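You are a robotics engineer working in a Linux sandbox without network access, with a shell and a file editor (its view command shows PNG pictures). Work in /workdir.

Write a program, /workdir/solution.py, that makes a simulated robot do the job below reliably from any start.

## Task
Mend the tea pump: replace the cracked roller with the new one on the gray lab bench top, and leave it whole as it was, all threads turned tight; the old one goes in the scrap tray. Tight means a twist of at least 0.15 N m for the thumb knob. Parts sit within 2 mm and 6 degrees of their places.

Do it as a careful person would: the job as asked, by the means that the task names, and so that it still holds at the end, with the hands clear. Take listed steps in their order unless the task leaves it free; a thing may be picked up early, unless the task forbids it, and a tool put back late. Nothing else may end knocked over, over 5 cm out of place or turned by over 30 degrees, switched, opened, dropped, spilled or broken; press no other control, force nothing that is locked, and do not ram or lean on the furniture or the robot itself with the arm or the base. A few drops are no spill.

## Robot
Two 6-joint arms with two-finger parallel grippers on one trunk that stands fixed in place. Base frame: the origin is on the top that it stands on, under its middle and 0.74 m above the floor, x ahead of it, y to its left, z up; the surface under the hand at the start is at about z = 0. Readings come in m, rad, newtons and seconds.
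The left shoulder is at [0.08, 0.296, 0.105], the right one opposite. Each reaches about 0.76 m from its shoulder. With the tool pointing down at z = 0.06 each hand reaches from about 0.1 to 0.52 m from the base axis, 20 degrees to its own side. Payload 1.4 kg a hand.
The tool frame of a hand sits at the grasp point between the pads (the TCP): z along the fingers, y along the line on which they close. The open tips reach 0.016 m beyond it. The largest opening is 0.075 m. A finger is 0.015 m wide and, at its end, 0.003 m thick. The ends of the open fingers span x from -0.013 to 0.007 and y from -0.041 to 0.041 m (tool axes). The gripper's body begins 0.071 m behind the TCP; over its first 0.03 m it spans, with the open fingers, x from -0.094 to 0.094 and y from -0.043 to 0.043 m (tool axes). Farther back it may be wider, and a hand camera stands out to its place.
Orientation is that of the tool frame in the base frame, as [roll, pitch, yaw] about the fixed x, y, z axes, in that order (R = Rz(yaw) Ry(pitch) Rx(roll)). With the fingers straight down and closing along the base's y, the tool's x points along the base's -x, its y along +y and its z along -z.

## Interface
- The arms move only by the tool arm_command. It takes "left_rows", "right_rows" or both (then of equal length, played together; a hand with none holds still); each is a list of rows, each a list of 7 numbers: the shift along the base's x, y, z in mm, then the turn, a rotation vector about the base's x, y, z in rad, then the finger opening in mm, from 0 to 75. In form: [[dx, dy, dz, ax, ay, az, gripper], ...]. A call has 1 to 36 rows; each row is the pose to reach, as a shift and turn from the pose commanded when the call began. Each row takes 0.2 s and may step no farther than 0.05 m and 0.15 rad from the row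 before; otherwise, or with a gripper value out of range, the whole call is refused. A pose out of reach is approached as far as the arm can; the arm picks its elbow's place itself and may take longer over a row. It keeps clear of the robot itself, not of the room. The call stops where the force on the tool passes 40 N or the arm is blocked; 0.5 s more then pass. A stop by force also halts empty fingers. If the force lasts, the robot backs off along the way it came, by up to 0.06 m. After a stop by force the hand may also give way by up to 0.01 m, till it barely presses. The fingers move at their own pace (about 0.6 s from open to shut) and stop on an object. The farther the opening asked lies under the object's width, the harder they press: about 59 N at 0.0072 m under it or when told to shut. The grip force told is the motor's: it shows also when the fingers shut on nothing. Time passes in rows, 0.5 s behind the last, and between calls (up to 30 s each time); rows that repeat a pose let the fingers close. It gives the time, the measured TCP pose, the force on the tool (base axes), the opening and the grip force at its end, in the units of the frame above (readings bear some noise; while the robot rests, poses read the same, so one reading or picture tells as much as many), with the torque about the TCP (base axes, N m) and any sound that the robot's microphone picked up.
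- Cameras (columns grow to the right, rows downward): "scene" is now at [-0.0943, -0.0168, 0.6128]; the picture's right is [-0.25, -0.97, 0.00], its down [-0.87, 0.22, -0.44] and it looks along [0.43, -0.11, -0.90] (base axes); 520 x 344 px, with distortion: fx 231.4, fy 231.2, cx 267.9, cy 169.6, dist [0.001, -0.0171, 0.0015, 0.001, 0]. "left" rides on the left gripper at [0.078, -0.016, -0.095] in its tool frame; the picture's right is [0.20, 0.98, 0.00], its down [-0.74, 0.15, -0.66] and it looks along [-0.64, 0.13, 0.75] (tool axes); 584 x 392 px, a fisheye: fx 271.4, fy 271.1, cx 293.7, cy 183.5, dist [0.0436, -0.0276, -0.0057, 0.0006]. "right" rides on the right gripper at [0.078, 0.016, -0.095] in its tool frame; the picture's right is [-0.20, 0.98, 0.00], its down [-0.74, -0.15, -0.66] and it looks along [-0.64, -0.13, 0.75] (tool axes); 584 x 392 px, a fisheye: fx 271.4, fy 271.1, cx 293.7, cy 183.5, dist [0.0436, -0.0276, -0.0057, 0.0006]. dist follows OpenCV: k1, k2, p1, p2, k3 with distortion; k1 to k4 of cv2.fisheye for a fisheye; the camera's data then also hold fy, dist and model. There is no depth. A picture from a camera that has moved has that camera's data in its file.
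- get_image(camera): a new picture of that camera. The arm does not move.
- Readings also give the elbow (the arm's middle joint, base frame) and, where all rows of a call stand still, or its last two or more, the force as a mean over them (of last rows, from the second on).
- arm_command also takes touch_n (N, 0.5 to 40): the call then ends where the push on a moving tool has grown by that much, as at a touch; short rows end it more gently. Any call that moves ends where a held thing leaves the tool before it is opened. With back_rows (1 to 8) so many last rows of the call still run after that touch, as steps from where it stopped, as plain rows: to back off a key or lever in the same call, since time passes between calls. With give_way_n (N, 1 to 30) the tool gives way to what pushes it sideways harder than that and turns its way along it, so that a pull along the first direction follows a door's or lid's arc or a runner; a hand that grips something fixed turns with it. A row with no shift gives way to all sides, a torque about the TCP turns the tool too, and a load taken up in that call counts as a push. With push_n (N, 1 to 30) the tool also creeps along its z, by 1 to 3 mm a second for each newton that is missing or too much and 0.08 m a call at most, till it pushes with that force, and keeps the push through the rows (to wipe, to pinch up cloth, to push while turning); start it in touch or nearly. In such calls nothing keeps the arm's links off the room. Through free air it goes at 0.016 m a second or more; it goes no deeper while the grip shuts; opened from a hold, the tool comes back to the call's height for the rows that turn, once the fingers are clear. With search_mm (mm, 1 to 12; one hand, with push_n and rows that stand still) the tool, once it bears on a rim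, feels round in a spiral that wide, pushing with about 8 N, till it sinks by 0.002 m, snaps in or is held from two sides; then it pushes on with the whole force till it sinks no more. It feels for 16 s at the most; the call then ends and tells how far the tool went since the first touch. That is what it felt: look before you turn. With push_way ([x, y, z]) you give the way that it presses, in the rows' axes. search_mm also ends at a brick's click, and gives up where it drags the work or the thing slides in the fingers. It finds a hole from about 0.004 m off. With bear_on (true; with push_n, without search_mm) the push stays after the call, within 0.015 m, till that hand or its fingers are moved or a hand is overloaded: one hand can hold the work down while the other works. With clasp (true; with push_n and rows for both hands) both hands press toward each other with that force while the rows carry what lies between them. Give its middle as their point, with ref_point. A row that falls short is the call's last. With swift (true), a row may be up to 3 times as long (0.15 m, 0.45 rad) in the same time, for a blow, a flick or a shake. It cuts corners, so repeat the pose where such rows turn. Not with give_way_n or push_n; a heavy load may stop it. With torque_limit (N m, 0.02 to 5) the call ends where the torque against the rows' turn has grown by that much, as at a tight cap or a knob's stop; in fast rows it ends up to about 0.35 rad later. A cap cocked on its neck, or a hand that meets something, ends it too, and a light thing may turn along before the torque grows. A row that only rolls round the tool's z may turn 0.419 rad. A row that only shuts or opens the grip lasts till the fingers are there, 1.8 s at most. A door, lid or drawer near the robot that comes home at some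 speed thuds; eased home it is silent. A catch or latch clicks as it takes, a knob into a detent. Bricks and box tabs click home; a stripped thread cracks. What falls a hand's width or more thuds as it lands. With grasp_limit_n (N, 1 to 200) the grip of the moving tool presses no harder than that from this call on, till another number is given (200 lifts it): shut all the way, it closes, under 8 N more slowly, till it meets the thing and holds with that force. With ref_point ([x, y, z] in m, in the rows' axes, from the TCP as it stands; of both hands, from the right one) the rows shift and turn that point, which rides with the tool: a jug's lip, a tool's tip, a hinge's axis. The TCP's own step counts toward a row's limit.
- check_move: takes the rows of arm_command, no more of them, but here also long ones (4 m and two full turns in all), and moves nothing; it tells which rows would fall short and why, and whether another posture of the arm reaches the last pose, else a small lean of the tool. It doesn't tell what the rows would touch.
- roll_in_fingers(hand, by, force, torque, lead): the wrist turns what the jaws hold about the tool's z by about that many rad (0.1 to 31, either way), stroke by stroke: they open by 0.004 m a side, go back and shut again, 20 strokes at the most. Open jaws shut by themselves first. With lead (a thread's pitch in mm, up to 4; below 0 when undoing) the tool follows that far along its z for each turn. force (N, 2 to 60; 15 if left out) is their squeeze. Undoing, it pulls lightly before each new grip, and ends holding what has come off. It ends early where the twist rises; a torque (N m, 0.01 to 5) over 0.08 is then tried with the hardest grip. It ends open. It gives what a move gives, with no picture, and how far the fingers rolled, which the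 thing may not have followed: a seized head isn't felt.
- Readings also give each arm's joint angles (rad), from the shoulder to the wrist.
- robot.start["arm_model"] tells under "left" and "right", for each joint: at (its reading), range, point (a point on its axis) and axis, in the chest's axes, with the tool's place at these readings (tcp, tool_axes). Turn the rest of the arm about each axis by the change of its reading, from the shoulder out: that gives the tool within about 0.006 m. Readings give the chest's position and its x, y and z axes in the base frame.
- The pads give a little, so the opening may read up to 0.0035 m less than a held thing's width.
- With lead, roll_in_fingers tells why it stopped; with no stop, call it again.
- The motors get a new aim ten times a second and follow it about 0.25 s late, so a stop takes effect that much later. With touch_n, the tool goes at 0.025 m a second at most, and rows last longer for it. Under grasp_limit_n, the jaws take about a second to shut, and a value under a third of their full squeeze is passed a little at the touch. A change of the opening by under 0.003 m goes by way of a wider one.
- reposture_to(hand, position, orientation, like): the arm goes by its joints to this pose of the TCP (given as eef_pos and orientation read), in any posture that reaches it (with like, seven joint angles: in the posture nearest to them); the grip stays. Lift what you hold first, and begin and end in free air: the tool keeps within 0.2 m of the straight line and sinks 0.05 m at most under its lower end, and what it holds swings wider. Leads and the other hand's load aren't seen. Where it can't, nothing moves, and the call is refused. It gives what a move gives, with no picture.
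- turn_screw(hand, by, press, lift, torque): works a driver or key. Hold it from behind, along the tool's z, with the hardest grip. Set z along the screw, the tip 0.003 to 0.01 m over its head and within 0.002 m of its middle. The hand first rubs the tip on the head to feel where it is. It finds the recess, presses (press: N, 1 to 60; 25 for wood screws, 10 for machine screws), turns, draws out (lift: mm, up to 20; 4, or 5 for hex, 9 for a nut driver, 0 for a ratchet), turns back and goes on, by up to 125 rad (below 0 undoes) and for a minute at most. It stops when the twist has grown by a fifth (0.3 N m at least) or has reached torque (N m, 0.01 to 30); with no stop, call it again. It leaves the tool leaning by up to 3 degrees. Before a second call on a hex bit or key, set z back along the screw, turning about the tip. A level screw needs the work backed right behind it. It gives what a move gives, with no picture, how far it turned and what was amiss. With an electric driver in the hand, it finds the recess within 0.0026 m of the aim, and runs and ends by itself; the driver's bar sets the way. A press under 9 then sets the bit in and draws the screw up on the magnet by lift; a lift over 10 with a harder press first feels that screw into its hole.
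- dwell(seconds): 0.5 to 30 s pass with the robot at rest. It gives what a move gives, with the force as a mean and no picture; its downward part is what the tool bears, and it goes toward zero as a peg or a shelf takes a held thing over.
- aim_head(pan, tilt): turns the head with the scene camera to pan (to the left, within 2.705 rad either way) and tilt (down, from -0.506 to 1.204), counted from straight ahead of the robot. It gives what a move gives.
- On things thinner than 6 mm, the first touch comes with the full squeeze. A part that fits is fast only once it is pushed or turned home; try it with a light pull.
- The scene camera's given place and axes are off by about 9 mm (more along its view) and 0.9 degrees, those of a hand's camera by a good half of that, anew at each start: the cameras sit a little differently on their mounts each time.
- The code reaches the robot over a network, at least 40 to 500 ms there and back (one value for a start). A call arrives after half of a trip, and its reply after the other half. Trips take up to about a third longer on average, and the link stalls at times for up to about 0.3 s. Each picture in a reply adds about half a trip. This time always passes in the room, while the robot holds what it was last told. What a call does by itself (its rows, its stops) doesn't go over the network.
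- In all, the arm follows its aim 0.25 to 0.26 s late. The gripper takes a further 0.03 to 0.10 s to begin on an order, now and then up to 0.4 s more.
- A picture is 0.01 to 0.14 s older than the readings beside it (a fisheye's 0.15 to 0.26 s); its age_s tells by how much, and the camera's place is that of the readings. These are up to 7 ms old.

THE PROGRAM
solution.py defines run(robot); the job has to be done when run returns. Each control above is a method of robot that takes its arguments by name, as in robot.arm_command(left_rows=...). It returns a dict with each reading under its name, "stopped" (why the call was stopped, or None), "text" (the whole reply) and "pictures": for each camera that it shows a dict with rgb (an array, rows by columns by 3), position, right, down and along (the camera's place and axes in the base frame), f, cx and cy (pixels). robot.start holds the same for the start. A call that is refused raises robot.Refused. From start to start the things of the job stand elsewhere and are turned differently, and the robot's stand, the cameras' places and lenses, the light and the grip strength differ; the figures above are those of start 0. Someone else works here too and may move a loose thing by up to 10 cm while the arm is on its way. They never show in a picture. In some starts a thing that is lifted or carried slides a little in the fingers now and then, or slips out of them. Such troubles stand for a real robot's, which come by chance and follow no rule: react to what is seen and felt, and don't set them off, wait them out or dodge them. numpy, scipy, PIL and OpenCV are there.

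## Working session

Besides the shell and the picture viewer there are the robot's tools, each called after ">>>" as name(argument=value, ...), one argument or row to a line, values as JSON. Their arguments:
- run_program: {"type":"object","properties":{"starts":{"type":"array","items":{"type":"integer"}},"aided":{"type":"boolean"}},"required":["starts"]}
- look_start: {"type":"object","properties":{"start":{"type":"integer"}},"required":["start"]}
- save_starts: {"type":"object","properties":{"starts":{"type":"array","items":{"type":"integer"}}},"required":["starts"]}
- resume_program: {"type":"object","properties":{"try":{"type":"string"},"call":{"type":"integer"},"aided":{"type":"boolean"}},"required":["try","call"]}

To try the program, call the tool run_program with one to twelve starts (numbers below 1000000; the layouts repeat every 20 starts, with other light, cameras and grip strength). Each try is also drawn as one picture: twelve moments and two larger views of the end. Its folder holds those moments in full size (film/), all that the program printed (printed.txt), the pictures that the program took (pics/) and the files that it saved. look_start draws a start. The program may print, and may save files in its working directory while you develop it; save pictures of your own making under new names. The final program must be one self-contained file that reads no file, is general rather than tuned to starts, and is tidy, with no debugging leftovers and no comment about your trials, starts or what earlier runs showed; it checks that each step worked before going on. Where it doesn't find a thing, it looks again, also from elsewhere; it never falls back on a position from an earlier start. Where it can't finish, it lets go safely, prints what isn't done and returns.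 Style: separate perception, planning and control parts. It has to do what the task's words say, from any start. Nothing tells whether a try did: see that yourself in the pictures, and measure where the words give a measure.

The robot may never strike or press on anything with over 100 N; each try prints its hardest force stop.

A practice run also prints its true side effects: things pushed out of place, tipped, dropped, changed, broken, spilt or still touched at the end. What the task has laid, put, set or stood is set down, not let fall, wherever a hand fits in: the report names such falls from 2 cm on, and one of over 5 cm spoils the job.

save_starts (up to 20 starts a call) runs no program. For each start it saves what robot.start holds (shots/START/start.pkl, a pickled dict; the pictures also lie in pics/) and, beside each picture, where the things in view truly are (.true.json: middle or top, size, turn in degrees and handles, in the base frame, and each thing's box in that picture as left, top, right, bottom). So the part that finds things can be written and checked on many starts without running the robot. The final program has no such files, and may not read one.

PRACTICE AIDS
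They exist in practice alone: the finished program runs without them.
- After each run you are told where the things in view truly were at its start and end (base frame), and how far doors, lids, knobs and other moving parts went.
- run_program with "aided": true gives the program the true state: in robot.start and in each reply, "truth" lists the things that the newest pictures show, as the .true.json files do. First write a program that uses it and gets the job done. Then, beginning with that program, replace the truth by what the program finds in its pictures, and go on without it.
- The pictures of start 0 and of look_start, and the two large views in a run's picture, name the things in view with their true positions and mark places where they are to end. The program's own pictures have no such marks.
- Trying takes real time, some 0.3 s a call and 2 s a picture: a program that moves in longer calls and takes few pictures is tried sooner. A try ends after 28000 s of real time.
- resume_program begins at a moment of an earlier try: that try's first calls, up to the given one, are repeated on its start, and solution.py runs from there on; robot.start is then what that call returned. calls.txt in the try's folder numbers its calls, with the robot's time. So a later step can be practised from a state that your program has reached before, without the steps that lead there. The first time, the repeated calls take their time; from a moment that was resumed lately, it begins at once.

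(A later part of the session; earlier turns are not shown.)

View /workdir/v/a.png

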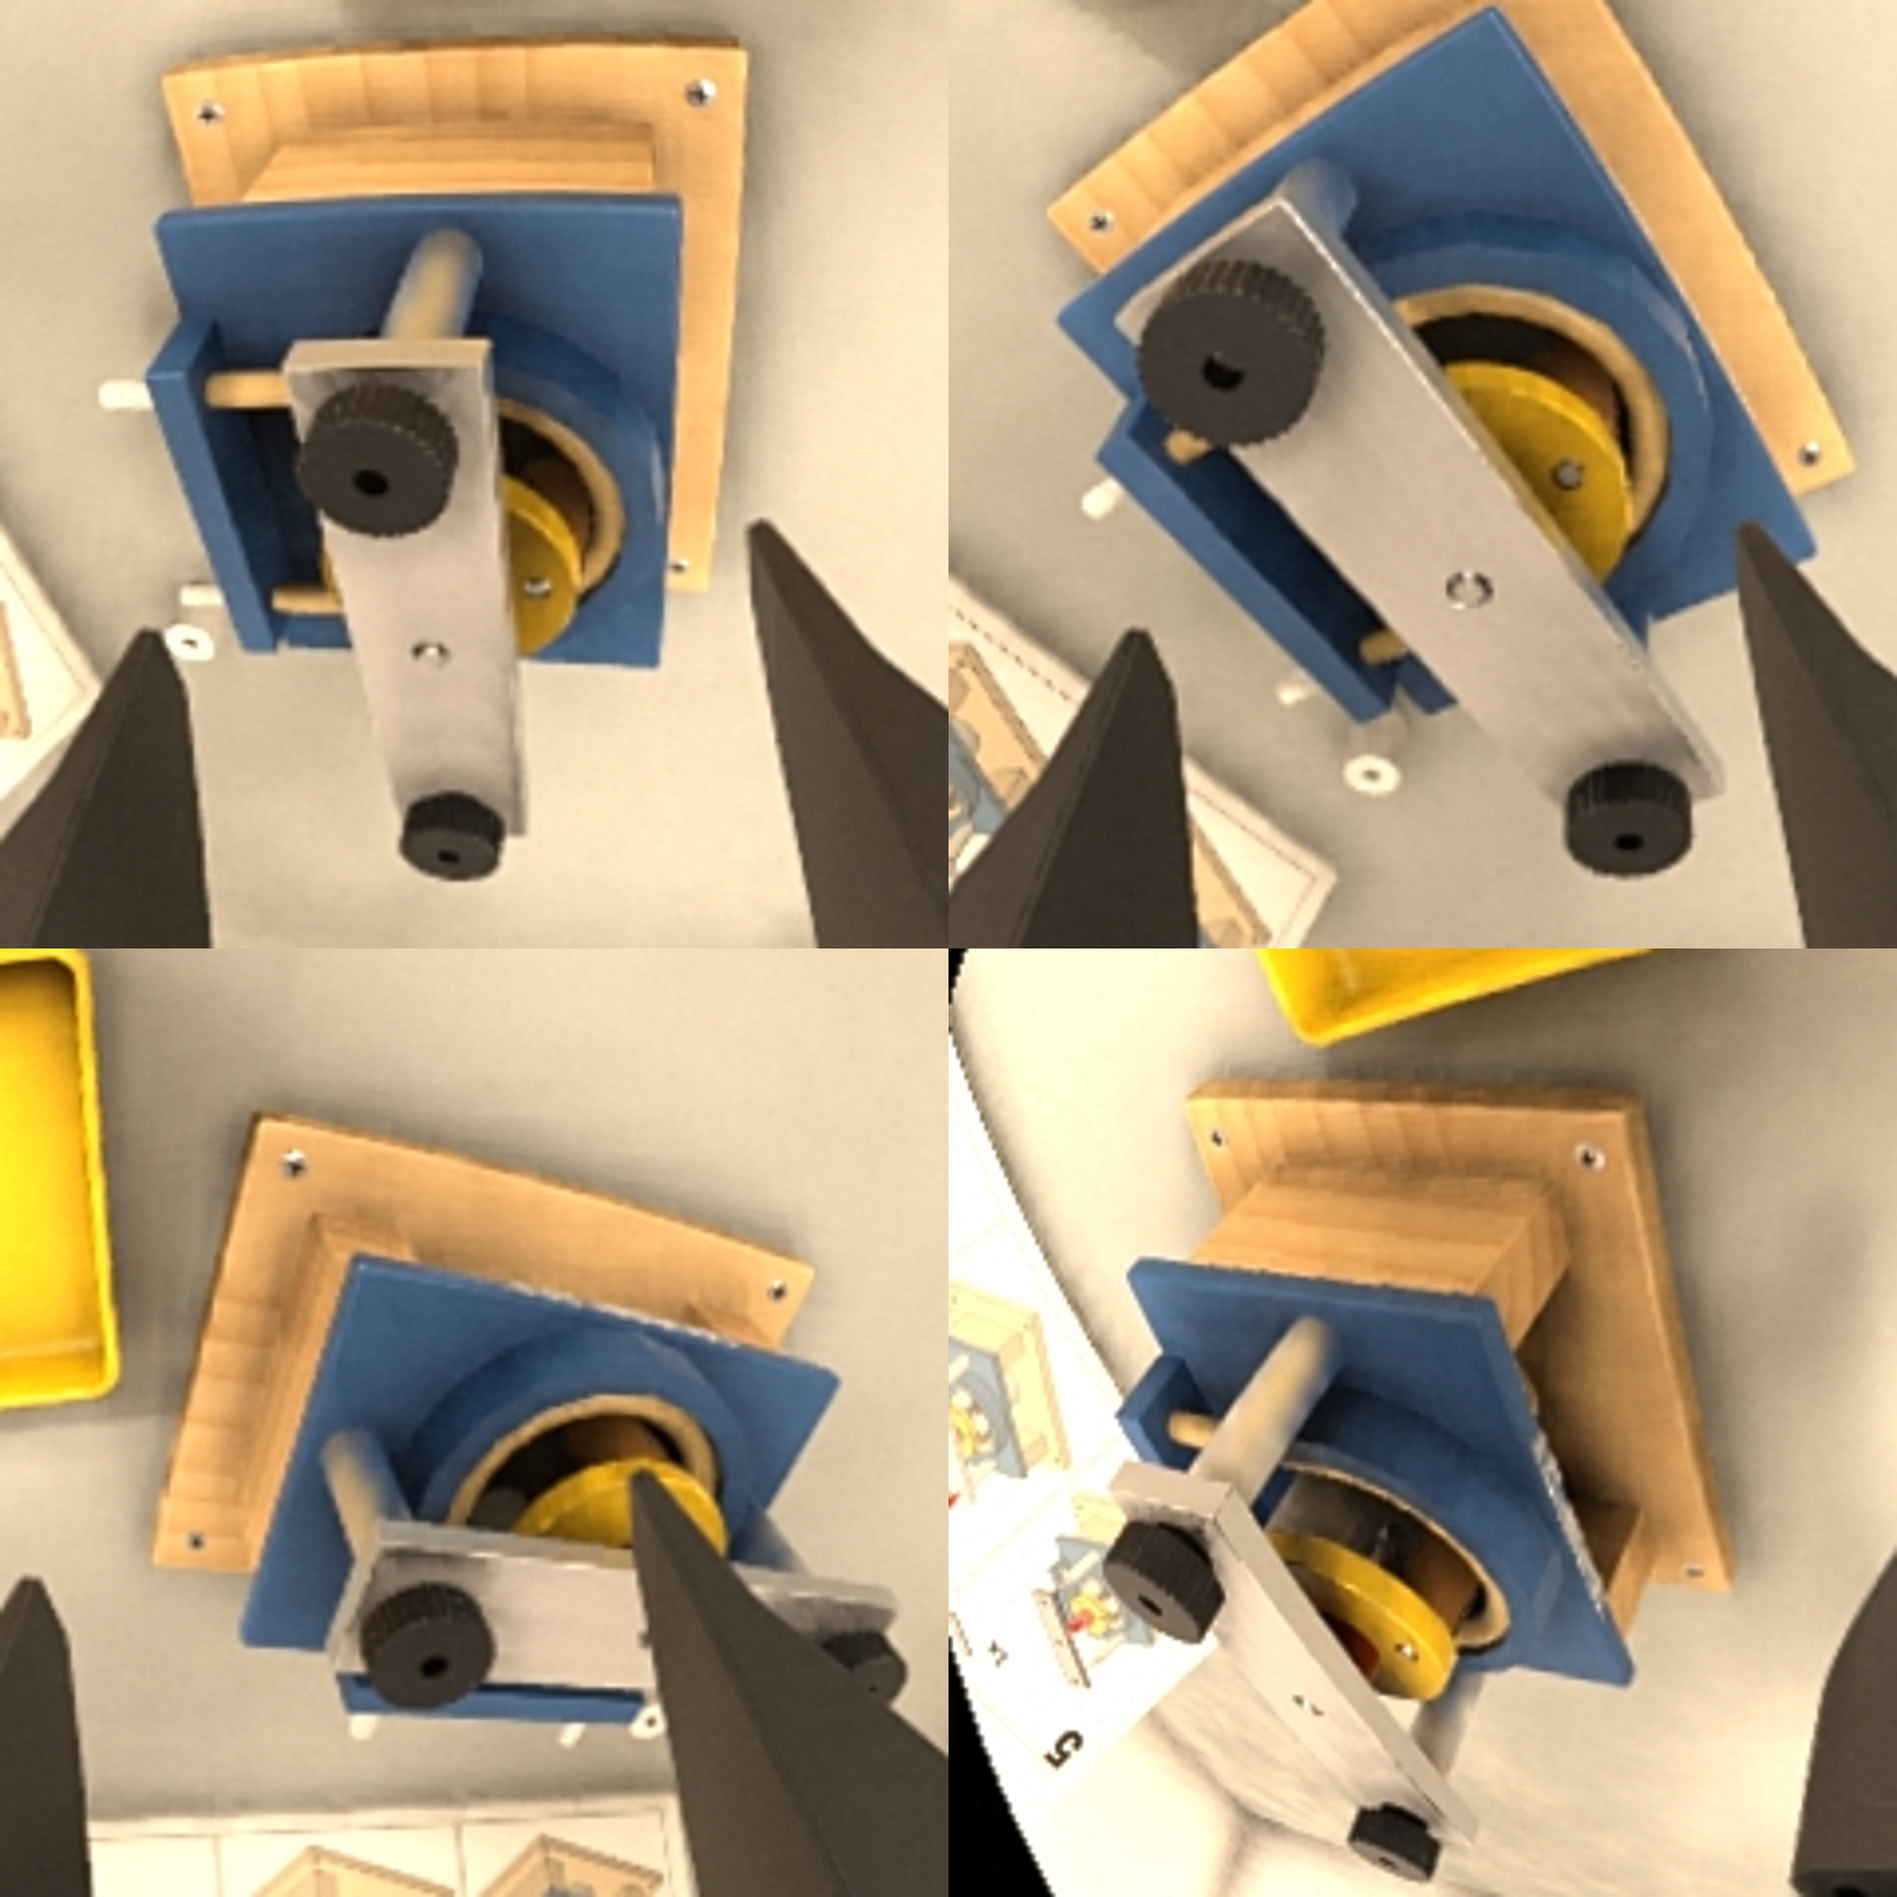

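```bash
cd /workdir; cat > dev/ba0.py <<'E'
import numpy as np, json, pickle
from scipy.spatial.transform import Rotation as Rot
from scipy.optimize import least_squares
A={'024':((180,0),(0,0),dict(kR=(375,487),kL=(454,866),c=(435,660),pin=(543,594),bBR=(165,78),bFR=(757,50),bFL=(715,597),sBR=(211,114),sFR=(709,94),sFL=(686,573),pBR=(158,232),pFR=(688,213),pFL=(667,674),wBR=(149,377),wFR=(188,376),wBL=(247,659),wFL=(280,659),gBR=(287,367),gFR=(490,367))),
'029':((170,0),(960,0),dict(kR=(1237,375),kL=(1648,852),c=(1487,597),pin=(1588,481),bBR=(1060,216),bFL=(1878,477),sBR=(1114,225),sFL=(1831,460),pBR=(1069,322),pFR=(1510,8),pFL=(1838,560),wBR=(1109,463),wFR=(1143,437),wBL=(1377,731),wFL=(1408,718),gFR=(1298,207),gBR=(1128,324))),
'034':((210,0),(0,960),dict(kR=(438,1686),bFR=(262,1132),bFL=(824,1284),bBR=(157,1584),sFR=(298,1179),sFL=(787,1306),sBR=(198,1559),pFR=(365,1280),pFL=(850,1396),pBR=(250,1665),wBR=(352,1734),gFR=(390,1568),gBR=(340,1692),rFR=(322,1230))),
'017':((0,90),(960,960),dict(kR=(1163,1622),kL=(1404,1884),c=(1324,1726),pin=(1424,1671),bBR=(1202,1110),bFR=(1643,1124),bFL=(1738,1608),sBR=(1232,1153),sFR=(1608,1170),sFL=(1714,1590),pBR=(1141,1291),pFR=(1498,1336),pFL=(1640,1704),wBR=(1131,1433),wFR=(1160,1441),gFR=(1228,1540),gBR=(1124,1510),rFR=(1565,1203)))}
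K=dict(kR=(0,-56,130),kL=(0,56,130),c=(0,0,116),gBR=(16,-68,116),gFR=(-16,-68,116))
def pts(x):
    bf,bb,bw,bz,sf,sb,sw,pf,pb,pw,pz,wf,wb,ww,wz,px,rf,rw=x
    P=dict(K); P.update(pin=(px,0,97),bBR=(bb,-bw,bz),bFR=(bf,-bw,bz),bFL=(bf,bw,bz),sBR=(sb,-sw,bz),sFR=(sf,-sw,bz),sFL=(sf,sw,bz),pBR=(pb,-pw,pz),pFR=(pf,-pw,pz),pFL=(pf,pw,pz),wBR=(wb,-ww,wz),wFR=(wf,-ww,wz),wBL=(wb,ww,wz),wFL=(wf,ww,wz),rFR=(rf,-rw,bz)); return P
def proj(c,P):
    r=np.hypot(P[:,0],P[:,1]); th=np.arctan2(r,P[:,2]); k=c['dist']; d=th*(1+k[0]*th**2+k[1]*th**4+k[2]*th**6+k[3]*th**8)/r
    return np.c_[c['f']*P[:,0]*d+c['cx'],c['fy']*P[:,1]*d+c['cy']]
C={k:json.load(open(f'runs/004_start8/pics/{k}_right.json')) for k in A}
def f(x):
    P=pts(x[:18]); out=[]
    for i,(k,(o,o2,d)) in enumerate(A.items()):
        c=C[k]; v=x[18+6*i:24+6*i]
        R=Rot.from_rotvec(v[:3]).as_matrix()@np.array([c['right'],c['down'],c['along']]).T; t=np.array(c['position'])*1000-[285,-25,0]+v[3:]
        uv=(np.array(list(d.values()))-o2)/4+o-0.5
        out.append((proj(c,(np.array([P[n] for n in d])-t)@R)-uv).ravel())
    return np.concatenate(out)
s=least_squares(f,np.r_[-70,70,85,10,-60,60,75,-50,60,70,60,50,60,40,85,-18.5,-45,60,np.zeros(24)])
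print(np.std(s.fun)); print(dict(zip('bf,bb,bw,bz,sf,sb,sw,pf,pb,pw,pz,wf,wb,ww,wz,px,rf,rw'.split(','),s.x[:18].round(1).tolist())))
print((s.x[18:].reshape(4,6)*[57.3,57.3,57.3,1,1,1]).round(1))
E
python3 dev/ba0.py
```

```text
0.5027536990821981
{'bf': -60.2, 'bb': 75.8, 'bw': 85.9, 'bz': 8.5, 'sf': -50.6, 'sb': 66.4, 'sw': 74.9, 'pf': -45.6, 'pb': 62.3, 'pw': 67.5, 'pz': 57.8, 'wf': 52.6, 'wb': 62.3, 'ww': 43.8, 'wz': 80.5, 'px': -19.4, 'rf': -38.0, 'rw': 65.2}
[[-1.7 -0.1 -2.5 -4.9 -1.2  4.4]
 [-1.6 -0.8 -2.5 -3.1  1.7  1.8]
 [-1.8 -0.1 -2.6 -2.5  2.7  2.1]
 [-1.5 -1.2 -2.2 -5.2 -6.8  4. ]]
```

```bash
mkdir -p /workdir/src; cd /workdir; cat > src/10_geometry.py <<'E'
import itertools
from dataclasses import dataclass, field, replace

import cv2
import numpy as np
from scipy import ndimage
from scipy.spatial.transform import Rotation


# ======================================================================================
# Geometry (mm and rad; a pose is a 4 x 4 matrix, a twist is a shift and then a turn)
# ======================================================================================

DEG = np.pi / 180
UP = np.array([0.0, 0.0, 1.0])


def make_pose(position=(0, 0, 0), turn=(0, 0, 0)):
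    pose = np.eye(4)
    pose[:3, :3] = cv2.Rodrigues(np.array(turn, float))[0]
    pose[:3, 3] = position
    return pose


def upright(x, y, z, yaw=0.0):
    return make_pose((x, y, z), (0, 0, yaw))


def inverse(pose):
    result = np.eye(4)
    result[:3, :3] = pose[:3, :3].T
    result[:3, 3] = -pose[:3, :3].T @ pose[:3, 3]
    return result


def apply(pose, points):
    return np.asarray(points, float) @ pose[:3, :3].T + pose[:3, 3]


def turn_vector(matrix):
    return Rotation.from_matrix(matrix).as_rotvec()


def twisted(pose, twist):
    """The pose moved by a twist given in its own axes."""
    return pose @ make_pose(twist[:3], twist[3:])


def twist_between(start, end):
    step = inverse(start) @ end
    return np.r_[step[:3, 3], turn_vector(step[:3, :3])]


def shifted(pose, shift):
    return make_pose(shift) @ pose


def raised(pose, height):
    return shifted(pose, height * UP)


def yaw_of(pose):
    return np.arctan2(pose[1, 0], pose[0, 0])


def wrap(angle, period=2 * np.pi):
    return (angle + period / 2) % period - period / 2


def unit(vectors):
    return vectors / np.maximum(np.linalg.norm(vectors, axis=-1, keepdims=True), 1e-12)


def spread(*sigmas):
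    """A covariance of independent values."""
    return np.diag(np.square(np.array(sigmas, float)))


# ======================================================================================
# Shapes
# ======================================================================================

class Box:
    """A block with rounded edges, aligned with the axes of its body."""

    def __init__(self, colour, low, high, bevel=0.0, traced=True):
        self.colour, self.bevel, self.traced = colour, bevel, traced
        self.low, self.high = np.array(low, float), np.array(high, float)

    def distance(self, eye, rays):
        """How far each ray runs before it meets the solid."""
        rays = np.where(np.abs(rays) < 1e-9, 1e-9, rays)
        first, second = (self.low - eye) / rays, (self.high - eye) / rays
        enter, leave = np.minimum(first, second).max(1), np.maximum(first, second).min(1)
        return np.where((enter < leave) & (enter > 0), enter, np.inf)

    def outline(self, eye):
        """Points on the silhouette, their tangents and their outward normals."""
        corners = np.array([self.low + self.bevel, self.high - self.bevel])
        faces_eye = np.array([eye < corners[0], eye > corners[1]])
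        points, tangents = [], []
        for along, first, second in ((0, 1, 2), (1, 2, 0), (2, 0, 1)):
            count = int((self.high[along] - self.low[along]) / 3.3)
            for i, j in itertools.product((0, 1), repeat=2):
                if faces_eye[i, first] != faces_eye[j, second]:
                    line = np.zeros((count, 3))
                    line[:, along] = np.linspace(*corners[:, along], count + 2)[1:-1]
                    line[:, first], line[:, second] = corners[i, first], corners[j, second]
                    points.append(line)
                    tangents.append(np.tile(np.eye(3)[along], (count, 1)))
        points, tangents = np.concatenate(points), np.concatenate(tangents)
        normals = outward_normals(eye, points, tangents, points - corners.mean(0))
        return points + self.bevel * normals, tangents, normals


class Cylinder:
    """A round solid along the z axis of its body."""

    def __init__(self, colour, radius, foot, top, centre=(0, 0), bevel=0.0, traced=True):
        self.colour, self.bevel, self.traced = colour, bevel, traced
        self.radius, self.foot, self.top = radius, foot, top
        self.centre = np.array(centre, float)

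    def distance(self, eye, rays):
        offset, flat = eye[:2] - self.centre, rays[:, :2]
        square = np.maximum((flat ** 2).sum(1), 1e-12)
        middle = -(flat @ offset) / square
        chord = middle ** 2 - (offset @ offset - self.radius ** 2) / square
        half = np.sqrt(np.maximum(chord, 0))
        slope = np.where(np.abs(rays[:, 2]) < 1e-9, 1e-9, rays[:, 2])
        first, second = (self.foot - eye[2]) / slope, (self.top - eye[2]) / slope
        enter = np.maximum(middle - half, np.minimum(first, second))
        leave = np.minimum(middle + half, np.maximum(first, second))
        return np.where((chord > 0) & (enter <= leave) & (enter > 0), enter, np.inf)

    def outline(self, eye):
        radius, foot, top = self.radius - self.bevel, self.foot + self.bevel, self.top - self.bevel
        toward = eye[:2] - self.centre
        angles = np.linspace(0, 2 * np.pi, 12 + 3 * int(self.radius + 0.5), endpoint=False)
        radial = np.c_[np.cos(angles), np.sin(angles)]
        wall_seen = radial @ toward > radius
        points, tangents = [], []
        for height, end_seen in ((top, eye[2] > top), (foot, eye[2] < foot)):
            rim = radial[wall_seen != end_seen]
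            points.append(np.c_[self.centre + radius * rim, np.full(len(rim), height)])
            tangents.append(np.c_[-rim[:, 1], rim[:, 0], np.zeros(len(rim))])
        if wall_seen.any():
            heights = np.linspace(foot, top, int((self.top - self.foot) / 2.3) + 2)[1:-1]
            for side in (-1, 1):
                angle = np.arctan2(toward[1], toward[0]) + side * np.arccos(radius / np.hypot(*toward))
                spot = self.centre + radius * np.array([np.cos(angle), np.sin(angle)])
                points.append(np.c_[np.tile(spot, (len(heights), 1)), heights])
                tangents.append(np.tile(UP, (len(heights), 1)))
        points, tangents = np.concatenate(points), np.concatenate(tangents)
        normals = outward_normals(eye, points, tangents, points - np.r_[self.centre, (foot + top) / 2])
        return points + self.bevel * normals, tangents, normals


class Circle:
    """A round mark on a level face, such as the mouth of a hole. It hides nothing."""

    traced = True

    def __init__(self, colour, radius, height, centre=(0, 0), bevel=0.0, arc=(0, 2 * np.pi)):
        self.colour, self.radius, self.height, self.bevel = colour, radius, height, bevel
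        self.centre, self.arc = np.array(centre, float), arc

    def distance(self, eye, rays):
        return np.full(len(rays), np.inf)

    def outline(self, eye):
        angles = np.linspace(*self.arc, 12 + 6 * int(self.radius / 4), endpoint=False)
        radial = np.c_[np.cos(angles), np.sin(angles), np.zeros(len(angles))]
        points = np.r_[self.centre, self.height] + self.radius * radial
        tangents = np.cross(UP, radial)
        normals = outward_normals(eye, points, tangents, radial)
        return points + self.bevel * normals, tangents, normals


def outward_normals(eye, points, tangents, outward):
    normals = unit(np.cross(tangents, points - eye))
    return normals * np.sign((normals * outward).sum(1))[:, None]
E
cat > dev/vis0.py <<'E'
exec(open('/workdir/src/10_geometry.py').read())
import pickle, json, glob
def ramp(v,a,b): return np.clip((v-a)/(b-a),0,1)
class View:
    def __init__(s,pic):
        s.rgb=np.asarray(pic['rgb'],np.float32); s.f=np.array([pic['f'],pic['fy']]); s.c=np.array([pic['cx'],pic['cy']]); s.dist=np.array(pic['dist'],float); s.fish=pic['model']=='fisheye'
        s.given=np.eye(4); s.given[:3,:3]=Rotation.from_matrix(np.array([pic['right'],pic['down'],pic['along']]).T).as_matrix(); s.given[:3,3]=np.array(pic['position'])*1000
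        s.usable=np.ones(s.rgb.shape[:2],np.uint8)
        sm=cv2.GaussianBlur(s.rgb,(0,0),0.8); lg=np.log(sm+8)
        px=lg[::3,::3].reshape(-1,3); ok=(px.max(1)<np.log(250))&(px.min(1)>np.log(70)); px=px[ok]
        ch=px-px[:,1:2]; m=np.median(ch,0)
        for _ in range(3): k=np.abs(ch-m).max(1)<0.06; m=np.median(ch[k],0)
        s.cast=m; s.level=np.median(px[k,1]); lg=lg-m
        s.light=lg.mean(2)-s.level; rb=lg[...,0]-lg[...,2]; rg=lg[...,0]-lg[...,1]; s.rb=rb; s.rg=rg
        s.maps=dict(blue=ramp(-rb,0.15,0.5),wood=ramp(rb,0.12,0.35),yellow=ramp(rb-rg,0.5,0.9),red=ramp(rg,0.4,0.8),black=ramp(-s.light,0.45,0.85)*ramp(np.abs(rb),0.45,0.25))
    def project(s,P):
        r=np.maximum(np.hypot(P[:,0],P[:,1]),1e-9); th=np.arctan2(r,P[:,2]); k=s.dist
        return P[:,:2]*(th*np.polyval(np.r_[k[::-1],1],th**2)/r)[:,None]*s.f+s.c
    def rays(s,uv):
        d=(np.asarray(uv,float)-s.c)/s.f; r=np.maximum(np.hypot(*d.T),1e-9); t=np.linspace(0,1.4,2000); th=np.interp(r,t*np.polyval(np.r_[s.dist[::-1],1],t**2),t)
        return np.c_[d*(np.sin(th)/r)[:,None],np.cos(th)]
def sample(img,uv): return cv2.remap(img,uv[...,0].astype(np.float32),uv[...,1].astype(np.float32),cv2.INTER_LINEAR,borderMode=cv2.BORDER_REPLICATE)
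def edges(view,solids,T,others=()):
    eye=inverse(T)[:3,3]; O=[(so.outline(eye),i) for i,so in enumerate(solids) if so.traced]
    P,Tn,N=[np.concatenate([o[0][k] for o in O]) for k in range(3)]; own=np.concatenate([np.full(len(o[0][0]),o[1]) for o in O])
    col=np.array([so.colour for so in solids]+['bench']); rng=np.linalg.norm(P-eye,axis=1); keep=np.ones(len(P),bool)
    for side in (-2,0,2.5):
        rays=unit(P+N*(side*rng/view.f[0])[:,None]-eye); D=np.array([so.distance(eye,rays) for so in solids]+[np.full(len(P),1e5)]); D[own,np.arange(len(P))]=np.inf
        keep&=D.min(0)>rng-(1+abs(side)*1.5)
    behind=col[D.argmin(0)]; keep&=(behind!=col[own])&(behind!='steel')
    uv=view.project(apply(T,P)); t=unit(view.project(apply(T,P+0.1*Tn))-uv); n=np.c_[-t[:,1],t[:,0]]; n*=np.sign((n*(view.project(apply(T,P+0.1*N))-uv)).sum(1))[:,None]
    h,w=view.usable.shape; keep&=(uv>3).all(1)&(uv[:,0]<w-4)&(uv[:,1]<h-4); keep&=sample(view.usable,uv[None])[0]>0
    return dict(P=P[keep],uv=uv[keep],n=n[keep],t=t[keep],col=col[own][keep],idx=np.nonzero(keep)[0],own=own[keep],behind=behind[keep])
STEP=0.5
def profiles(view,E,reach):
    s=np.arange(-reach,reach+.01,STEP); g=E['uv'][:,None]+s[None,:,None]*E['n'][:,None]
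    rgb=sum(sample(view.rgb,g+k*E['t'][:,None]) for k in (-1,0,1))/3
    gr=ndimage.gaussian_filter1d(rgb,0.7/STEP,axis=1,order=1)/STEP; mag=np.linalg.norm(gr,axis=2)
    S=mag/(mag+12)
    for c in set(E['col']):
        if c in view.maps:
            k=E['col']==c; m=sample(view.maps[c],g[k]); st=-ndimage.gaussian_filter1d(m,1.5/STEP,axis=1,order=1)/STEP*4.5
            S[k]*=ramp(st,0.05,0.45)
    return s,S,mag,gr.sum(2)
def jac(view,T,E):
    return np.array([((view.project(apply(twisted(T,d),E['P']))-E['uv'])*E['n']).sum(1)/d.sum() for d in np.diag([.01,.01,.01,1e-4,1e-4,1e-4])]).T
DRAWS=np.random.default_rng(0).standard_normal((3000,6)); DRAWS[0]=0
def fit(view,solids,T0,cov,reaches=(30,12,5,4)):
    T=T0; info=np.linalg.inv(cov)
    for it,reach in enumerate(reaches):
        E=edges(view,solids,T); s,S,mag,sg=profiles(view,E,reach); J=jac(view,T,E); off=twist_between(T,T0); ar=np.arange(len(J)); x=np.zeros(6)
        if reach>10:
            X=DRAWS@np.linalg.cholesky(cov).T; X*=min(1,reach/2.5/np.std(X@J.T)); Sm=ndimage.gaussian_filter1d(S,reach/10/STEP,axis=1); Sm[:,[0,-1]]=0
            x=X[Sm[ar,np.clip(np.round((X@J.T+reach)/STEP).astype(int),0,len(s)-1)].sum(1).argmax()]
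        peak=np.zeros_like(S); peak[:,1:-1]=S[:,1:-1]*((mag[:,1:-1]>=mag[:,2:])&(mag[:,1:-1]>mag[:,:-2]))
        for sig in np.geomspace(reach/4,max(reach/12,0.5),6):
            pred=J@x; k=np.clip((peak*np.exp(-0.5*((s-pred[:,None])/(1.5*sig))**2)).argmax(1),1,len(s)-2)
            a,b,c=mag[ar,k-1],mag[ar,k],mag[ar,k+1]; tg=s[k]+STEP*np.clip(0.5*(a-c)/np.minimum(a-2*b+c,-1e-6),-1,1)
            w=peak[ar,k]/(1+((tg-pred)/sig)**2)**2; H=(J.T*w)@J/1.0**2+info; x=np.linalg.solve(H,(J.T*w)@tg+info@off)
        T=twisted(T,x)
    E['hit']=E['uv']+tg[:,None]*E['n']; E['w']=w; E['res']=tg-J@x; E['sg']=np.sign(sg[ar,k]); E['peak']=peak[ar,k]
    return T,np.linalg.inv(H),E
def draw(view,E,crop=(120,0,480,260),z=2.5):
    im=cv2.resize(view.rgb[crop[1]:crop[3],crop[0]:crop[2]].astype(np.uint8),None,fx=z,fy=z,interpolation=cv2.INTER_CUBIC)
    for u,w in zip(E['uv'],E.get('w',np.ones(len(E['uv'])))):
        p=((u+0.5-crop[:2])*z-0.5); cv2.circle(im,(int(round(p[0])),int(round(p[1]))),1,(0,255,0) if w>0.15 else (255,0,255),-1)
    return im
def tile(ims,out,cols=2):
    while len(ims)%cols: ims=ims+[ims[0]*0]
    cv2.imwrite(out,np.vstack([np.hstack(ims[i:i+cols]) for i in range(0,len(ims),cols)])[...,::-1])
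PAR=dict(bf=-60.,bb=76.,bw=86.,bz=8.,bbev=.7,pf=-46.,pb=62.,pw=68.,pz=58.,p0=50.,pbev=.8,wf=52.5,wb=62.,ww=44.,wz=80.,wbev=.5,kr=12.,kbev=.3,dr=27.,dbev=.5,hr=31.,hz=75.,hbev=3.)
def model(p):
    return [Box('wood',(p['bf'],-p['bw'],0),(p['bb'],p['bw'],p['bz']),p['bbev']),Box('wood',(-38,-65,8),(54,-45,50),traced=False),Box('wood',(-38,45,8),(54,65,50),traced=False),
      Box('blue',(p['pf'],-p['pw'],p['p0']),(p['pb'],p['pw'],p['pz']),p['pbev']),Box('blue',(p['wf'],-p['ww'],54),(p['wb'],p['ww'],p['wz']),p['wbev']),
      Cylinder('blue',43,58,73,traced=False),Circle('wood',p['hr'],p['hz'],bevel=p['hbev'],arc=(np.pi/2,1.5*np.pi)),
      Cylinder('steel',7,58,108,(0,56),traced=False),Cylinder('steel',7,58,108,(0,-56),traced=False),
      Cylinder('yellow',p['dr'],89,97,bevel=p['dbev']),Box('grey',(-16,-68,108),(16,68,116),0.3),Circle('hole',3.3,116),
      Cylinder('black',p['kr'],116,130,(0,56),p['kbev']),Cylinder('black',p['kr'],116,130,(0,-56),p['kbev'])]
def crude_mask(v,side):
    polys=[[(218,148),(236,170),(250,300),(300,300),(380,310),(360,125),(378,120),(410,160),(505,240),(500,392),(110,392),(115,290),(160,225)]]
    p=np.array(polys[0]); 
    if side=='left': p[:,0]=590-p[:,0]
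    m=np.zeros_like(v.usable); cv2.fillPoly(m,[p],1); m=cv2.dilate(m,np.ones((25,25),np.uint8)); v.usable[m>0]=0
E
cat > dev/m1.py <<'E'
exec(open('/workdir/dev/vis0.py').read())
import time
L=[l for l in pickle.load(open('runs/004_start8/log.pkl','rb')) if l[0]=='pic']
out=[];ims=[]; t0=time.time()
for i,l in enumerate(L):
    if i%27<5: continue
    v=View(l[2]['pictures'][l[1]]); crude_mask(v,l[1]); W=upright(285,-25,0); T0=inverse(v.given)@W
    T,C,E=fit(v,model(PAR),T0,spread(12,12,8,3*DEG,3*DEG,4*DEG),(40,20,12,5,4))
    cam=W@inverse(T); print(i,l[1],len(E['w']),(E['w']>0.15).mean().round(2),(cam[:3,3]-v.given[:3,3]).round(1),(turn_vector(cam[:3,:3]@v.given[:3,:3].T)/DEG).round(2))
    out.append((i,T)); ims.append(draw(v,E))
print(time.time()-t0)
tile(ims[1:3]+ims[24:26],'v/a.png'); pickle.dump(out,open('dev/m1.pkl','wb'))
E
python3 dev/m1.py
```

```text
5 right 370 0.59 [ 8.  -1.5 -2. ] [-0.84  0.43 -2.5 ]
6 right 491 0.59 [-5.9 -1.8  3. ] [-1.43 -0.45 -2.57]
7 right 375 0.58 [ 5.   0.7 -2.4] [-1.39 -0.38 -2.26]
8 right 443 0.65 [-2.5  2.3  1.9] [-1.62 -0.47 -2.76]
9 right 389 0.69 [ 4.8  1.3 -1.3] [-1.57  0.17 -2.23]
10 right 330 0.68 [0.6 4.7 4.8] [-2.41  0.89 -2.5 ]
11 right 420 0.6 [-5.   0.8  6. ] [-1.88 -0.29 -2.83]
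12 right 319 0.66 [-0.7  4.3  2.9] [-2.32  0.08 -2.15]
13 right 375 0.55 [ 5.1  2.5 -0.3] [-1.6   0.35 -2.39]
14 right 392 0.65 [1.8 3.8 0.4] [-1.75  0.3  -2.2 ]
15 right 346 0.61 [0.8 3.  1. ] [-1.32  0.29 -2.46]
16 right 373 0.53 [0.3 2.1 2.6] [-1.96 -0.15 -2.25]
17 right 413 0.66 [4.4 5.3 4.5] [-2.71  0.79 -2.29]
18 right 458 0.62 [-3.9 -0.5  4.4] [-1.92 -0.27 -2.43]
19 right 357 0.53 [-1.   2.3 -0.4] [-1.32 -0.26 -2.64]
20 right 423 0.65 [ 5.4  1.2 -2.1] [-1.52  0.06 -2.33]
21 right 383 0.62 [-3.   2.7  1.8] [-1.67  0.06 -2.84]
22 right 336 0.6 [-0.9  4.4  4.7] [-2.2   0.24 -2.55]
23 right 418 0.63 [-5.7 -0.3  3.5] [-1.55 -0.91 -2.7 ]
24 right 415 0.62 [0.9 4.3 0.5] [-1.33 -0.36 -2.2 ]
25 right 397 0.65 [ 4.1  3.1 -0.2] [-1.42 -0.25 -2.37]
26 right 415 0.61 [-4.8  1.7  5. ] [-2.2  -0.24 -2.44]
32 left 415 0.54 [-14.9 -14.3  -4.8] [ 0.22 -1.12  3.48]
33 left 373 0.58 [-10.9 -17.4  -6.7] [-0.27 -1.41  3.05]
34 left 371 0.57 [  3.7 -14.   -6.8] [-0.89 -1.59  3.05]
35 left 363 0.61 [ -9.4 -18.7  -3.7] [ 0.15 -1.94  3.69]
36 left 308 0.62 [  0.  -14.1  -8.6] [-1.23 -2.92  2.91]
37 left 400 0.6 [ -3.7 -18.1  -5.8] [-0.41 -1.46  2.86]
38 left 466 0.52 [ -8.8 -19.1  -1.7] [0.05 0.09 3.34]
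39 left 362 0.63 [ -8.8 -18.3  -6.2] [ 0.3  -1.64  3.01]
40 left 408 0.59 [  4.1 -13.   -3.9] [-0.33 -1.5   3.3 ]
41 left 391 0.51 [-13.1 -10.2  -5.2] [ 0.04 -1.5   3.03]
42 left 370 0.49 [-15.6 -14.1  -2.8] [ 0.01 -0.14  3.42]
43 left 373 0.62 [  0.8 -15.5  -6.4] [-1.41 -1.13  2.7 ]
44 left 360 0.62 [  0.7 -13.7  -6.5] [-1.55 -1.7   2.99]
45 left 442 0.62 [ -5.7 -18.5  -7.7] [-1.03 -1.52  3.16]
46 left 375 0.6 [ -0.1 -17.5  -4.8] [-0.65 -1.06  3.15]
47 left 414 0.57 [-11.4 -16.2  -6.1] [-0.55 -1.71  3.15]
48 left 342 0.65 [ -0.5 -14.6  -8.4] [-0.42 -2.33  2.88]
49 left 362 0.64 [ -1.6 -17.8  -6.9] [-0.65 -1.41  3.4 ]
50 left 442 0.55 [ -6.3 -18.   -6.2] [-0.46 -1.38  2.96]
51 left 237 0.59 [  4.5 -10.   -7.3] [ 0.09 -2.06  2.75]
52 left 458 0.52 [ -3.3 -17.5  -7.7] [-1.2  -1.55  3.14]
53 left 410 0.53 [  0.9 -16.1  -4.6] [-0.67 -1.38  3.05]
7.384956121444702
```

View /workdir/v/a.png

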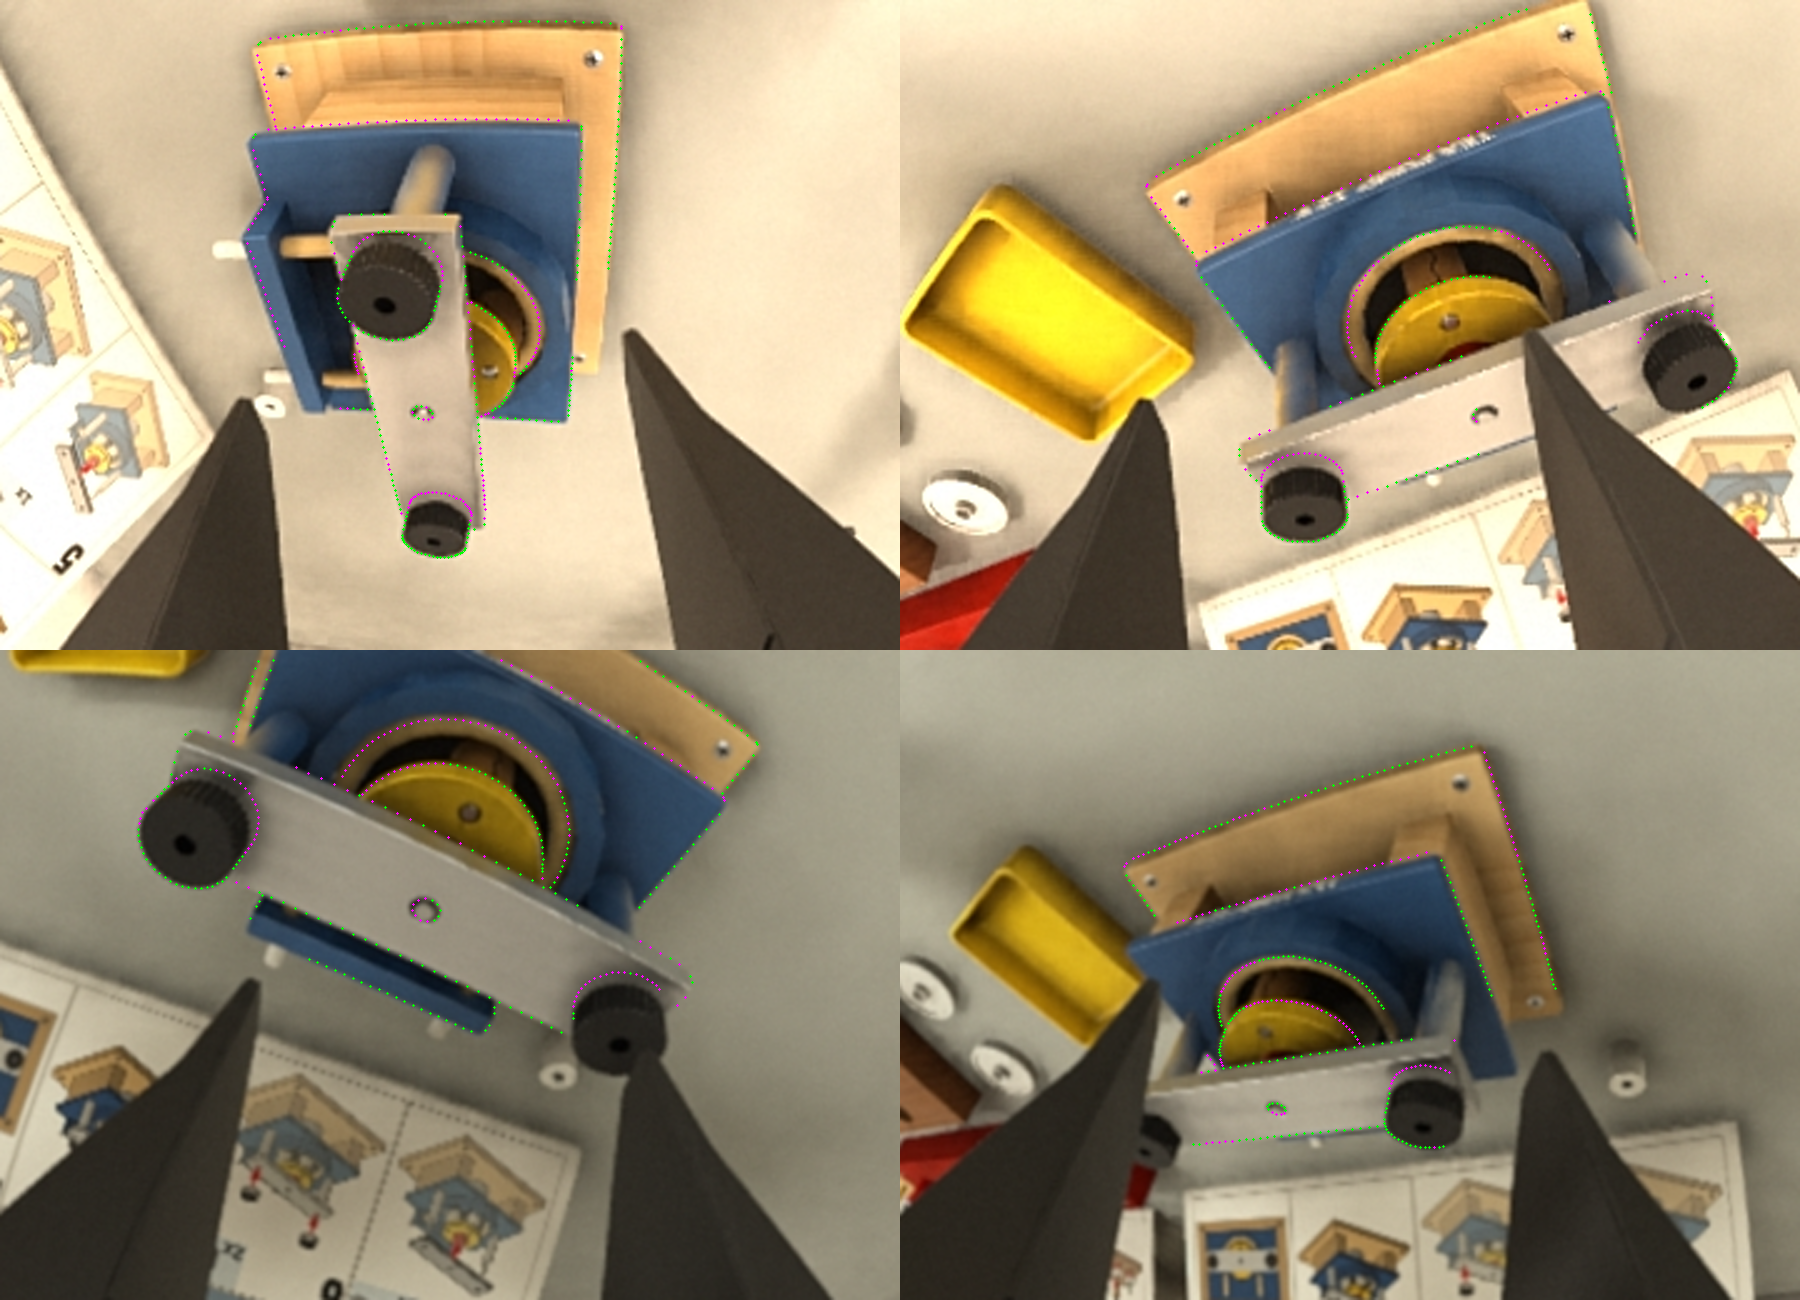

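```bash
cd /workdir; python3 - <<'E'
s=open('dev/vis0.py').read()
s=s.replace("Cylinder('black',p['kr'],116,130,(0,56),p['kbev']),Cylinder('black',p['kr'],116,130,(0,-56),p['kbev'])","Cylinder('black',p['kr'],p['k0'],130,(0,56),p['kbev']),Cylinder('black',p['kr'],p['k0'],130,(0,-56),p['kbev']),Cylinder('black',p['khub'],116,120,(0,56)),Cylinder('black',p['khub'],116,120,(0,-56)),Circle('hole',p['kh'],130,(0,56)),Circle('hole',p['kh'],130,(0,-56)),Circle('hole',p['dh'],97,(p['dx'],0))")
s=s.replace("Circle('hole',3.3,116)","Circle('hole',p['gh'],116)").replace("hbev=3.)","hbev=3.,k0=120.,khub=7.,kh=3.,dh=2.6,dx=-18.7,gh=3.3)")
s+='''
def allpts(solids,T):
    eye=inverse(T)[:3,3]; return np.concatenate([so.outline(eye)[0] for so in solids if so.traced])
def shape_step(data,model,PAR,names,sig=1.0):
    n=len(names); H=np.eye(n)/sig**2; g=np.zeros(n); rs=[]
    for v,T,E in data:
        m=model if not hasattr(v,'model') else v.model
        P0=allpts(m(PAR),T); Js=[]
        for k in names:
            P1=allpts(m({**PAR,k:PAR[k]+1e-5}),T)
            Js.append(((v.project(apply(T,P1[E['idx']]))-v.project(apply(T,P0[E['idx']])))*E['n']).sum(1)/1e-5 if len(P1)==len(P0) and E['idx'].max()<len(P0) and np.abs(P0[E['idx']]-E['P']).max()<0.5 else None)
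        if any(j is None for j in Js): continue
        Js=np.array(Js).T; Jp=np.c_[jac(v,T,{**E,'uv':v.project(apply(T,E['P']))}),E['sg']]; w=E['peak']/(1+(E['res']/1.0)**2)**2; r=E['res']
        A=(Jp.T*w)@Jp; B=(Jp.T*w)@Js; K=np.linalg.solve(A,B); Jr=Js-Jp@K
        H+=(Jr.T*w)@Jr; g+=(Jr.T*w)@r; rs.append(np.linalg.solve(A,(Jp.T*w)@r)[6])
    d=np.linalg.solve(H,g); print('used',len(rs),'bias',np.round([np.mean(rs[:len(rs)//3]),np.mean(rs[-len(rs)//3:])],2))
    return {**PAR,**{k:PAR[k]+x for k,x in zip(names,d)}}
'''
open('dev/vis0.py','w').write(s)
E
cat > dev/m2.py <<'E'
exec(open('/workdir/dev/vis0.py').read())
L=[l for l in pickle.load(open('runs/004_start8/log.pkl','rb')) if l[0]=='pic']
D=[]
for i,T in pickle.load(open('dev/m1.pkl','rb')):
    l=L[i]; v=View(l[2]['pictures'][l[1]]); crude_mask(v,l[1]); v.i=i; D.append([v,T,None])
for it in range(9):
    for d in D: d[1],_,d[2]=fit(d[0],model(PAR),d[1],spread(12,12,8,3*DEG,3*DEG,4*DEG),(8,4,4) if it<4 else (4,4))
    print(np.mean([(d[2]['w']>0.15).mean() for d in D]), np.median(np.abs(np.concatenate([d[2]['res'] for d in D]))))
    PAR=shape_step(D,model,PAR,list(PAR))
print({k:round(float(v),2) for k,v in PAR.items()})
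pickle.dump([(d[0].i,d[1]) for d in D],open('dev/m2.pkl','wb'))
tile([draw(D[i][0],D[i][2]) for i in (1,2,24,25)],'v/a.png')
E
python3 dev/m2.py
```

```text
0.6109494717107787 0.3866421407093739
used 43 bias [-0.13 -0.13]
0.7749653015791895 0.23334302076897956
used 44 bias [-0.1  -0.13]
0.823818557221659 0.18803636580959499
used 44 bias [-0.07 -0.11]
0.835298708358184 0.17575549833070406
used 44 bias [-0.05 -0.09]
0.8370170600495765 0.17024343178841267
used 44 bias [-0.04 -0.08]
0.8374511149720566 0.16777607625744617
used 44 bias [-0.03 -0.08]
0.8374719023944688 0.16683070592696497
used 44 bias [-0.03 -0.08]
0.8379174234479425 0.16570557554916213
used 44 bias [-0.03 -0.07]
0.83812346826228 0.16520483148015047
used 44 bias [-0.03 -0.07]
{'bf': -59.71, 'bb': 74.65, 'bw': 84.63, 'bz': 14.08, 'bbev': 4.12, 'pf': -45.52, 'pb': 61.45, 'pw': 67.55, 'pz': 60.07, 'p0': 52.65, 'pbev': 1.13, 'wf': 52.06, 'wb': 61.96, 'ww': 43.82, 'wz': 81.92, 'wbev': 0.84, 'kr': 11.88, 'kbev': 1.03, 'dr': 27.13, 'dbev': 0.23, 'hr': 37.1, 'hz': 74.84, 'hbev': -2.17, 'k0': 119.9, 'khub': 7.0, 'kh': 2.56, 'dh': 3.05, 'dx': -19.15, 'gh': 3.79}
```

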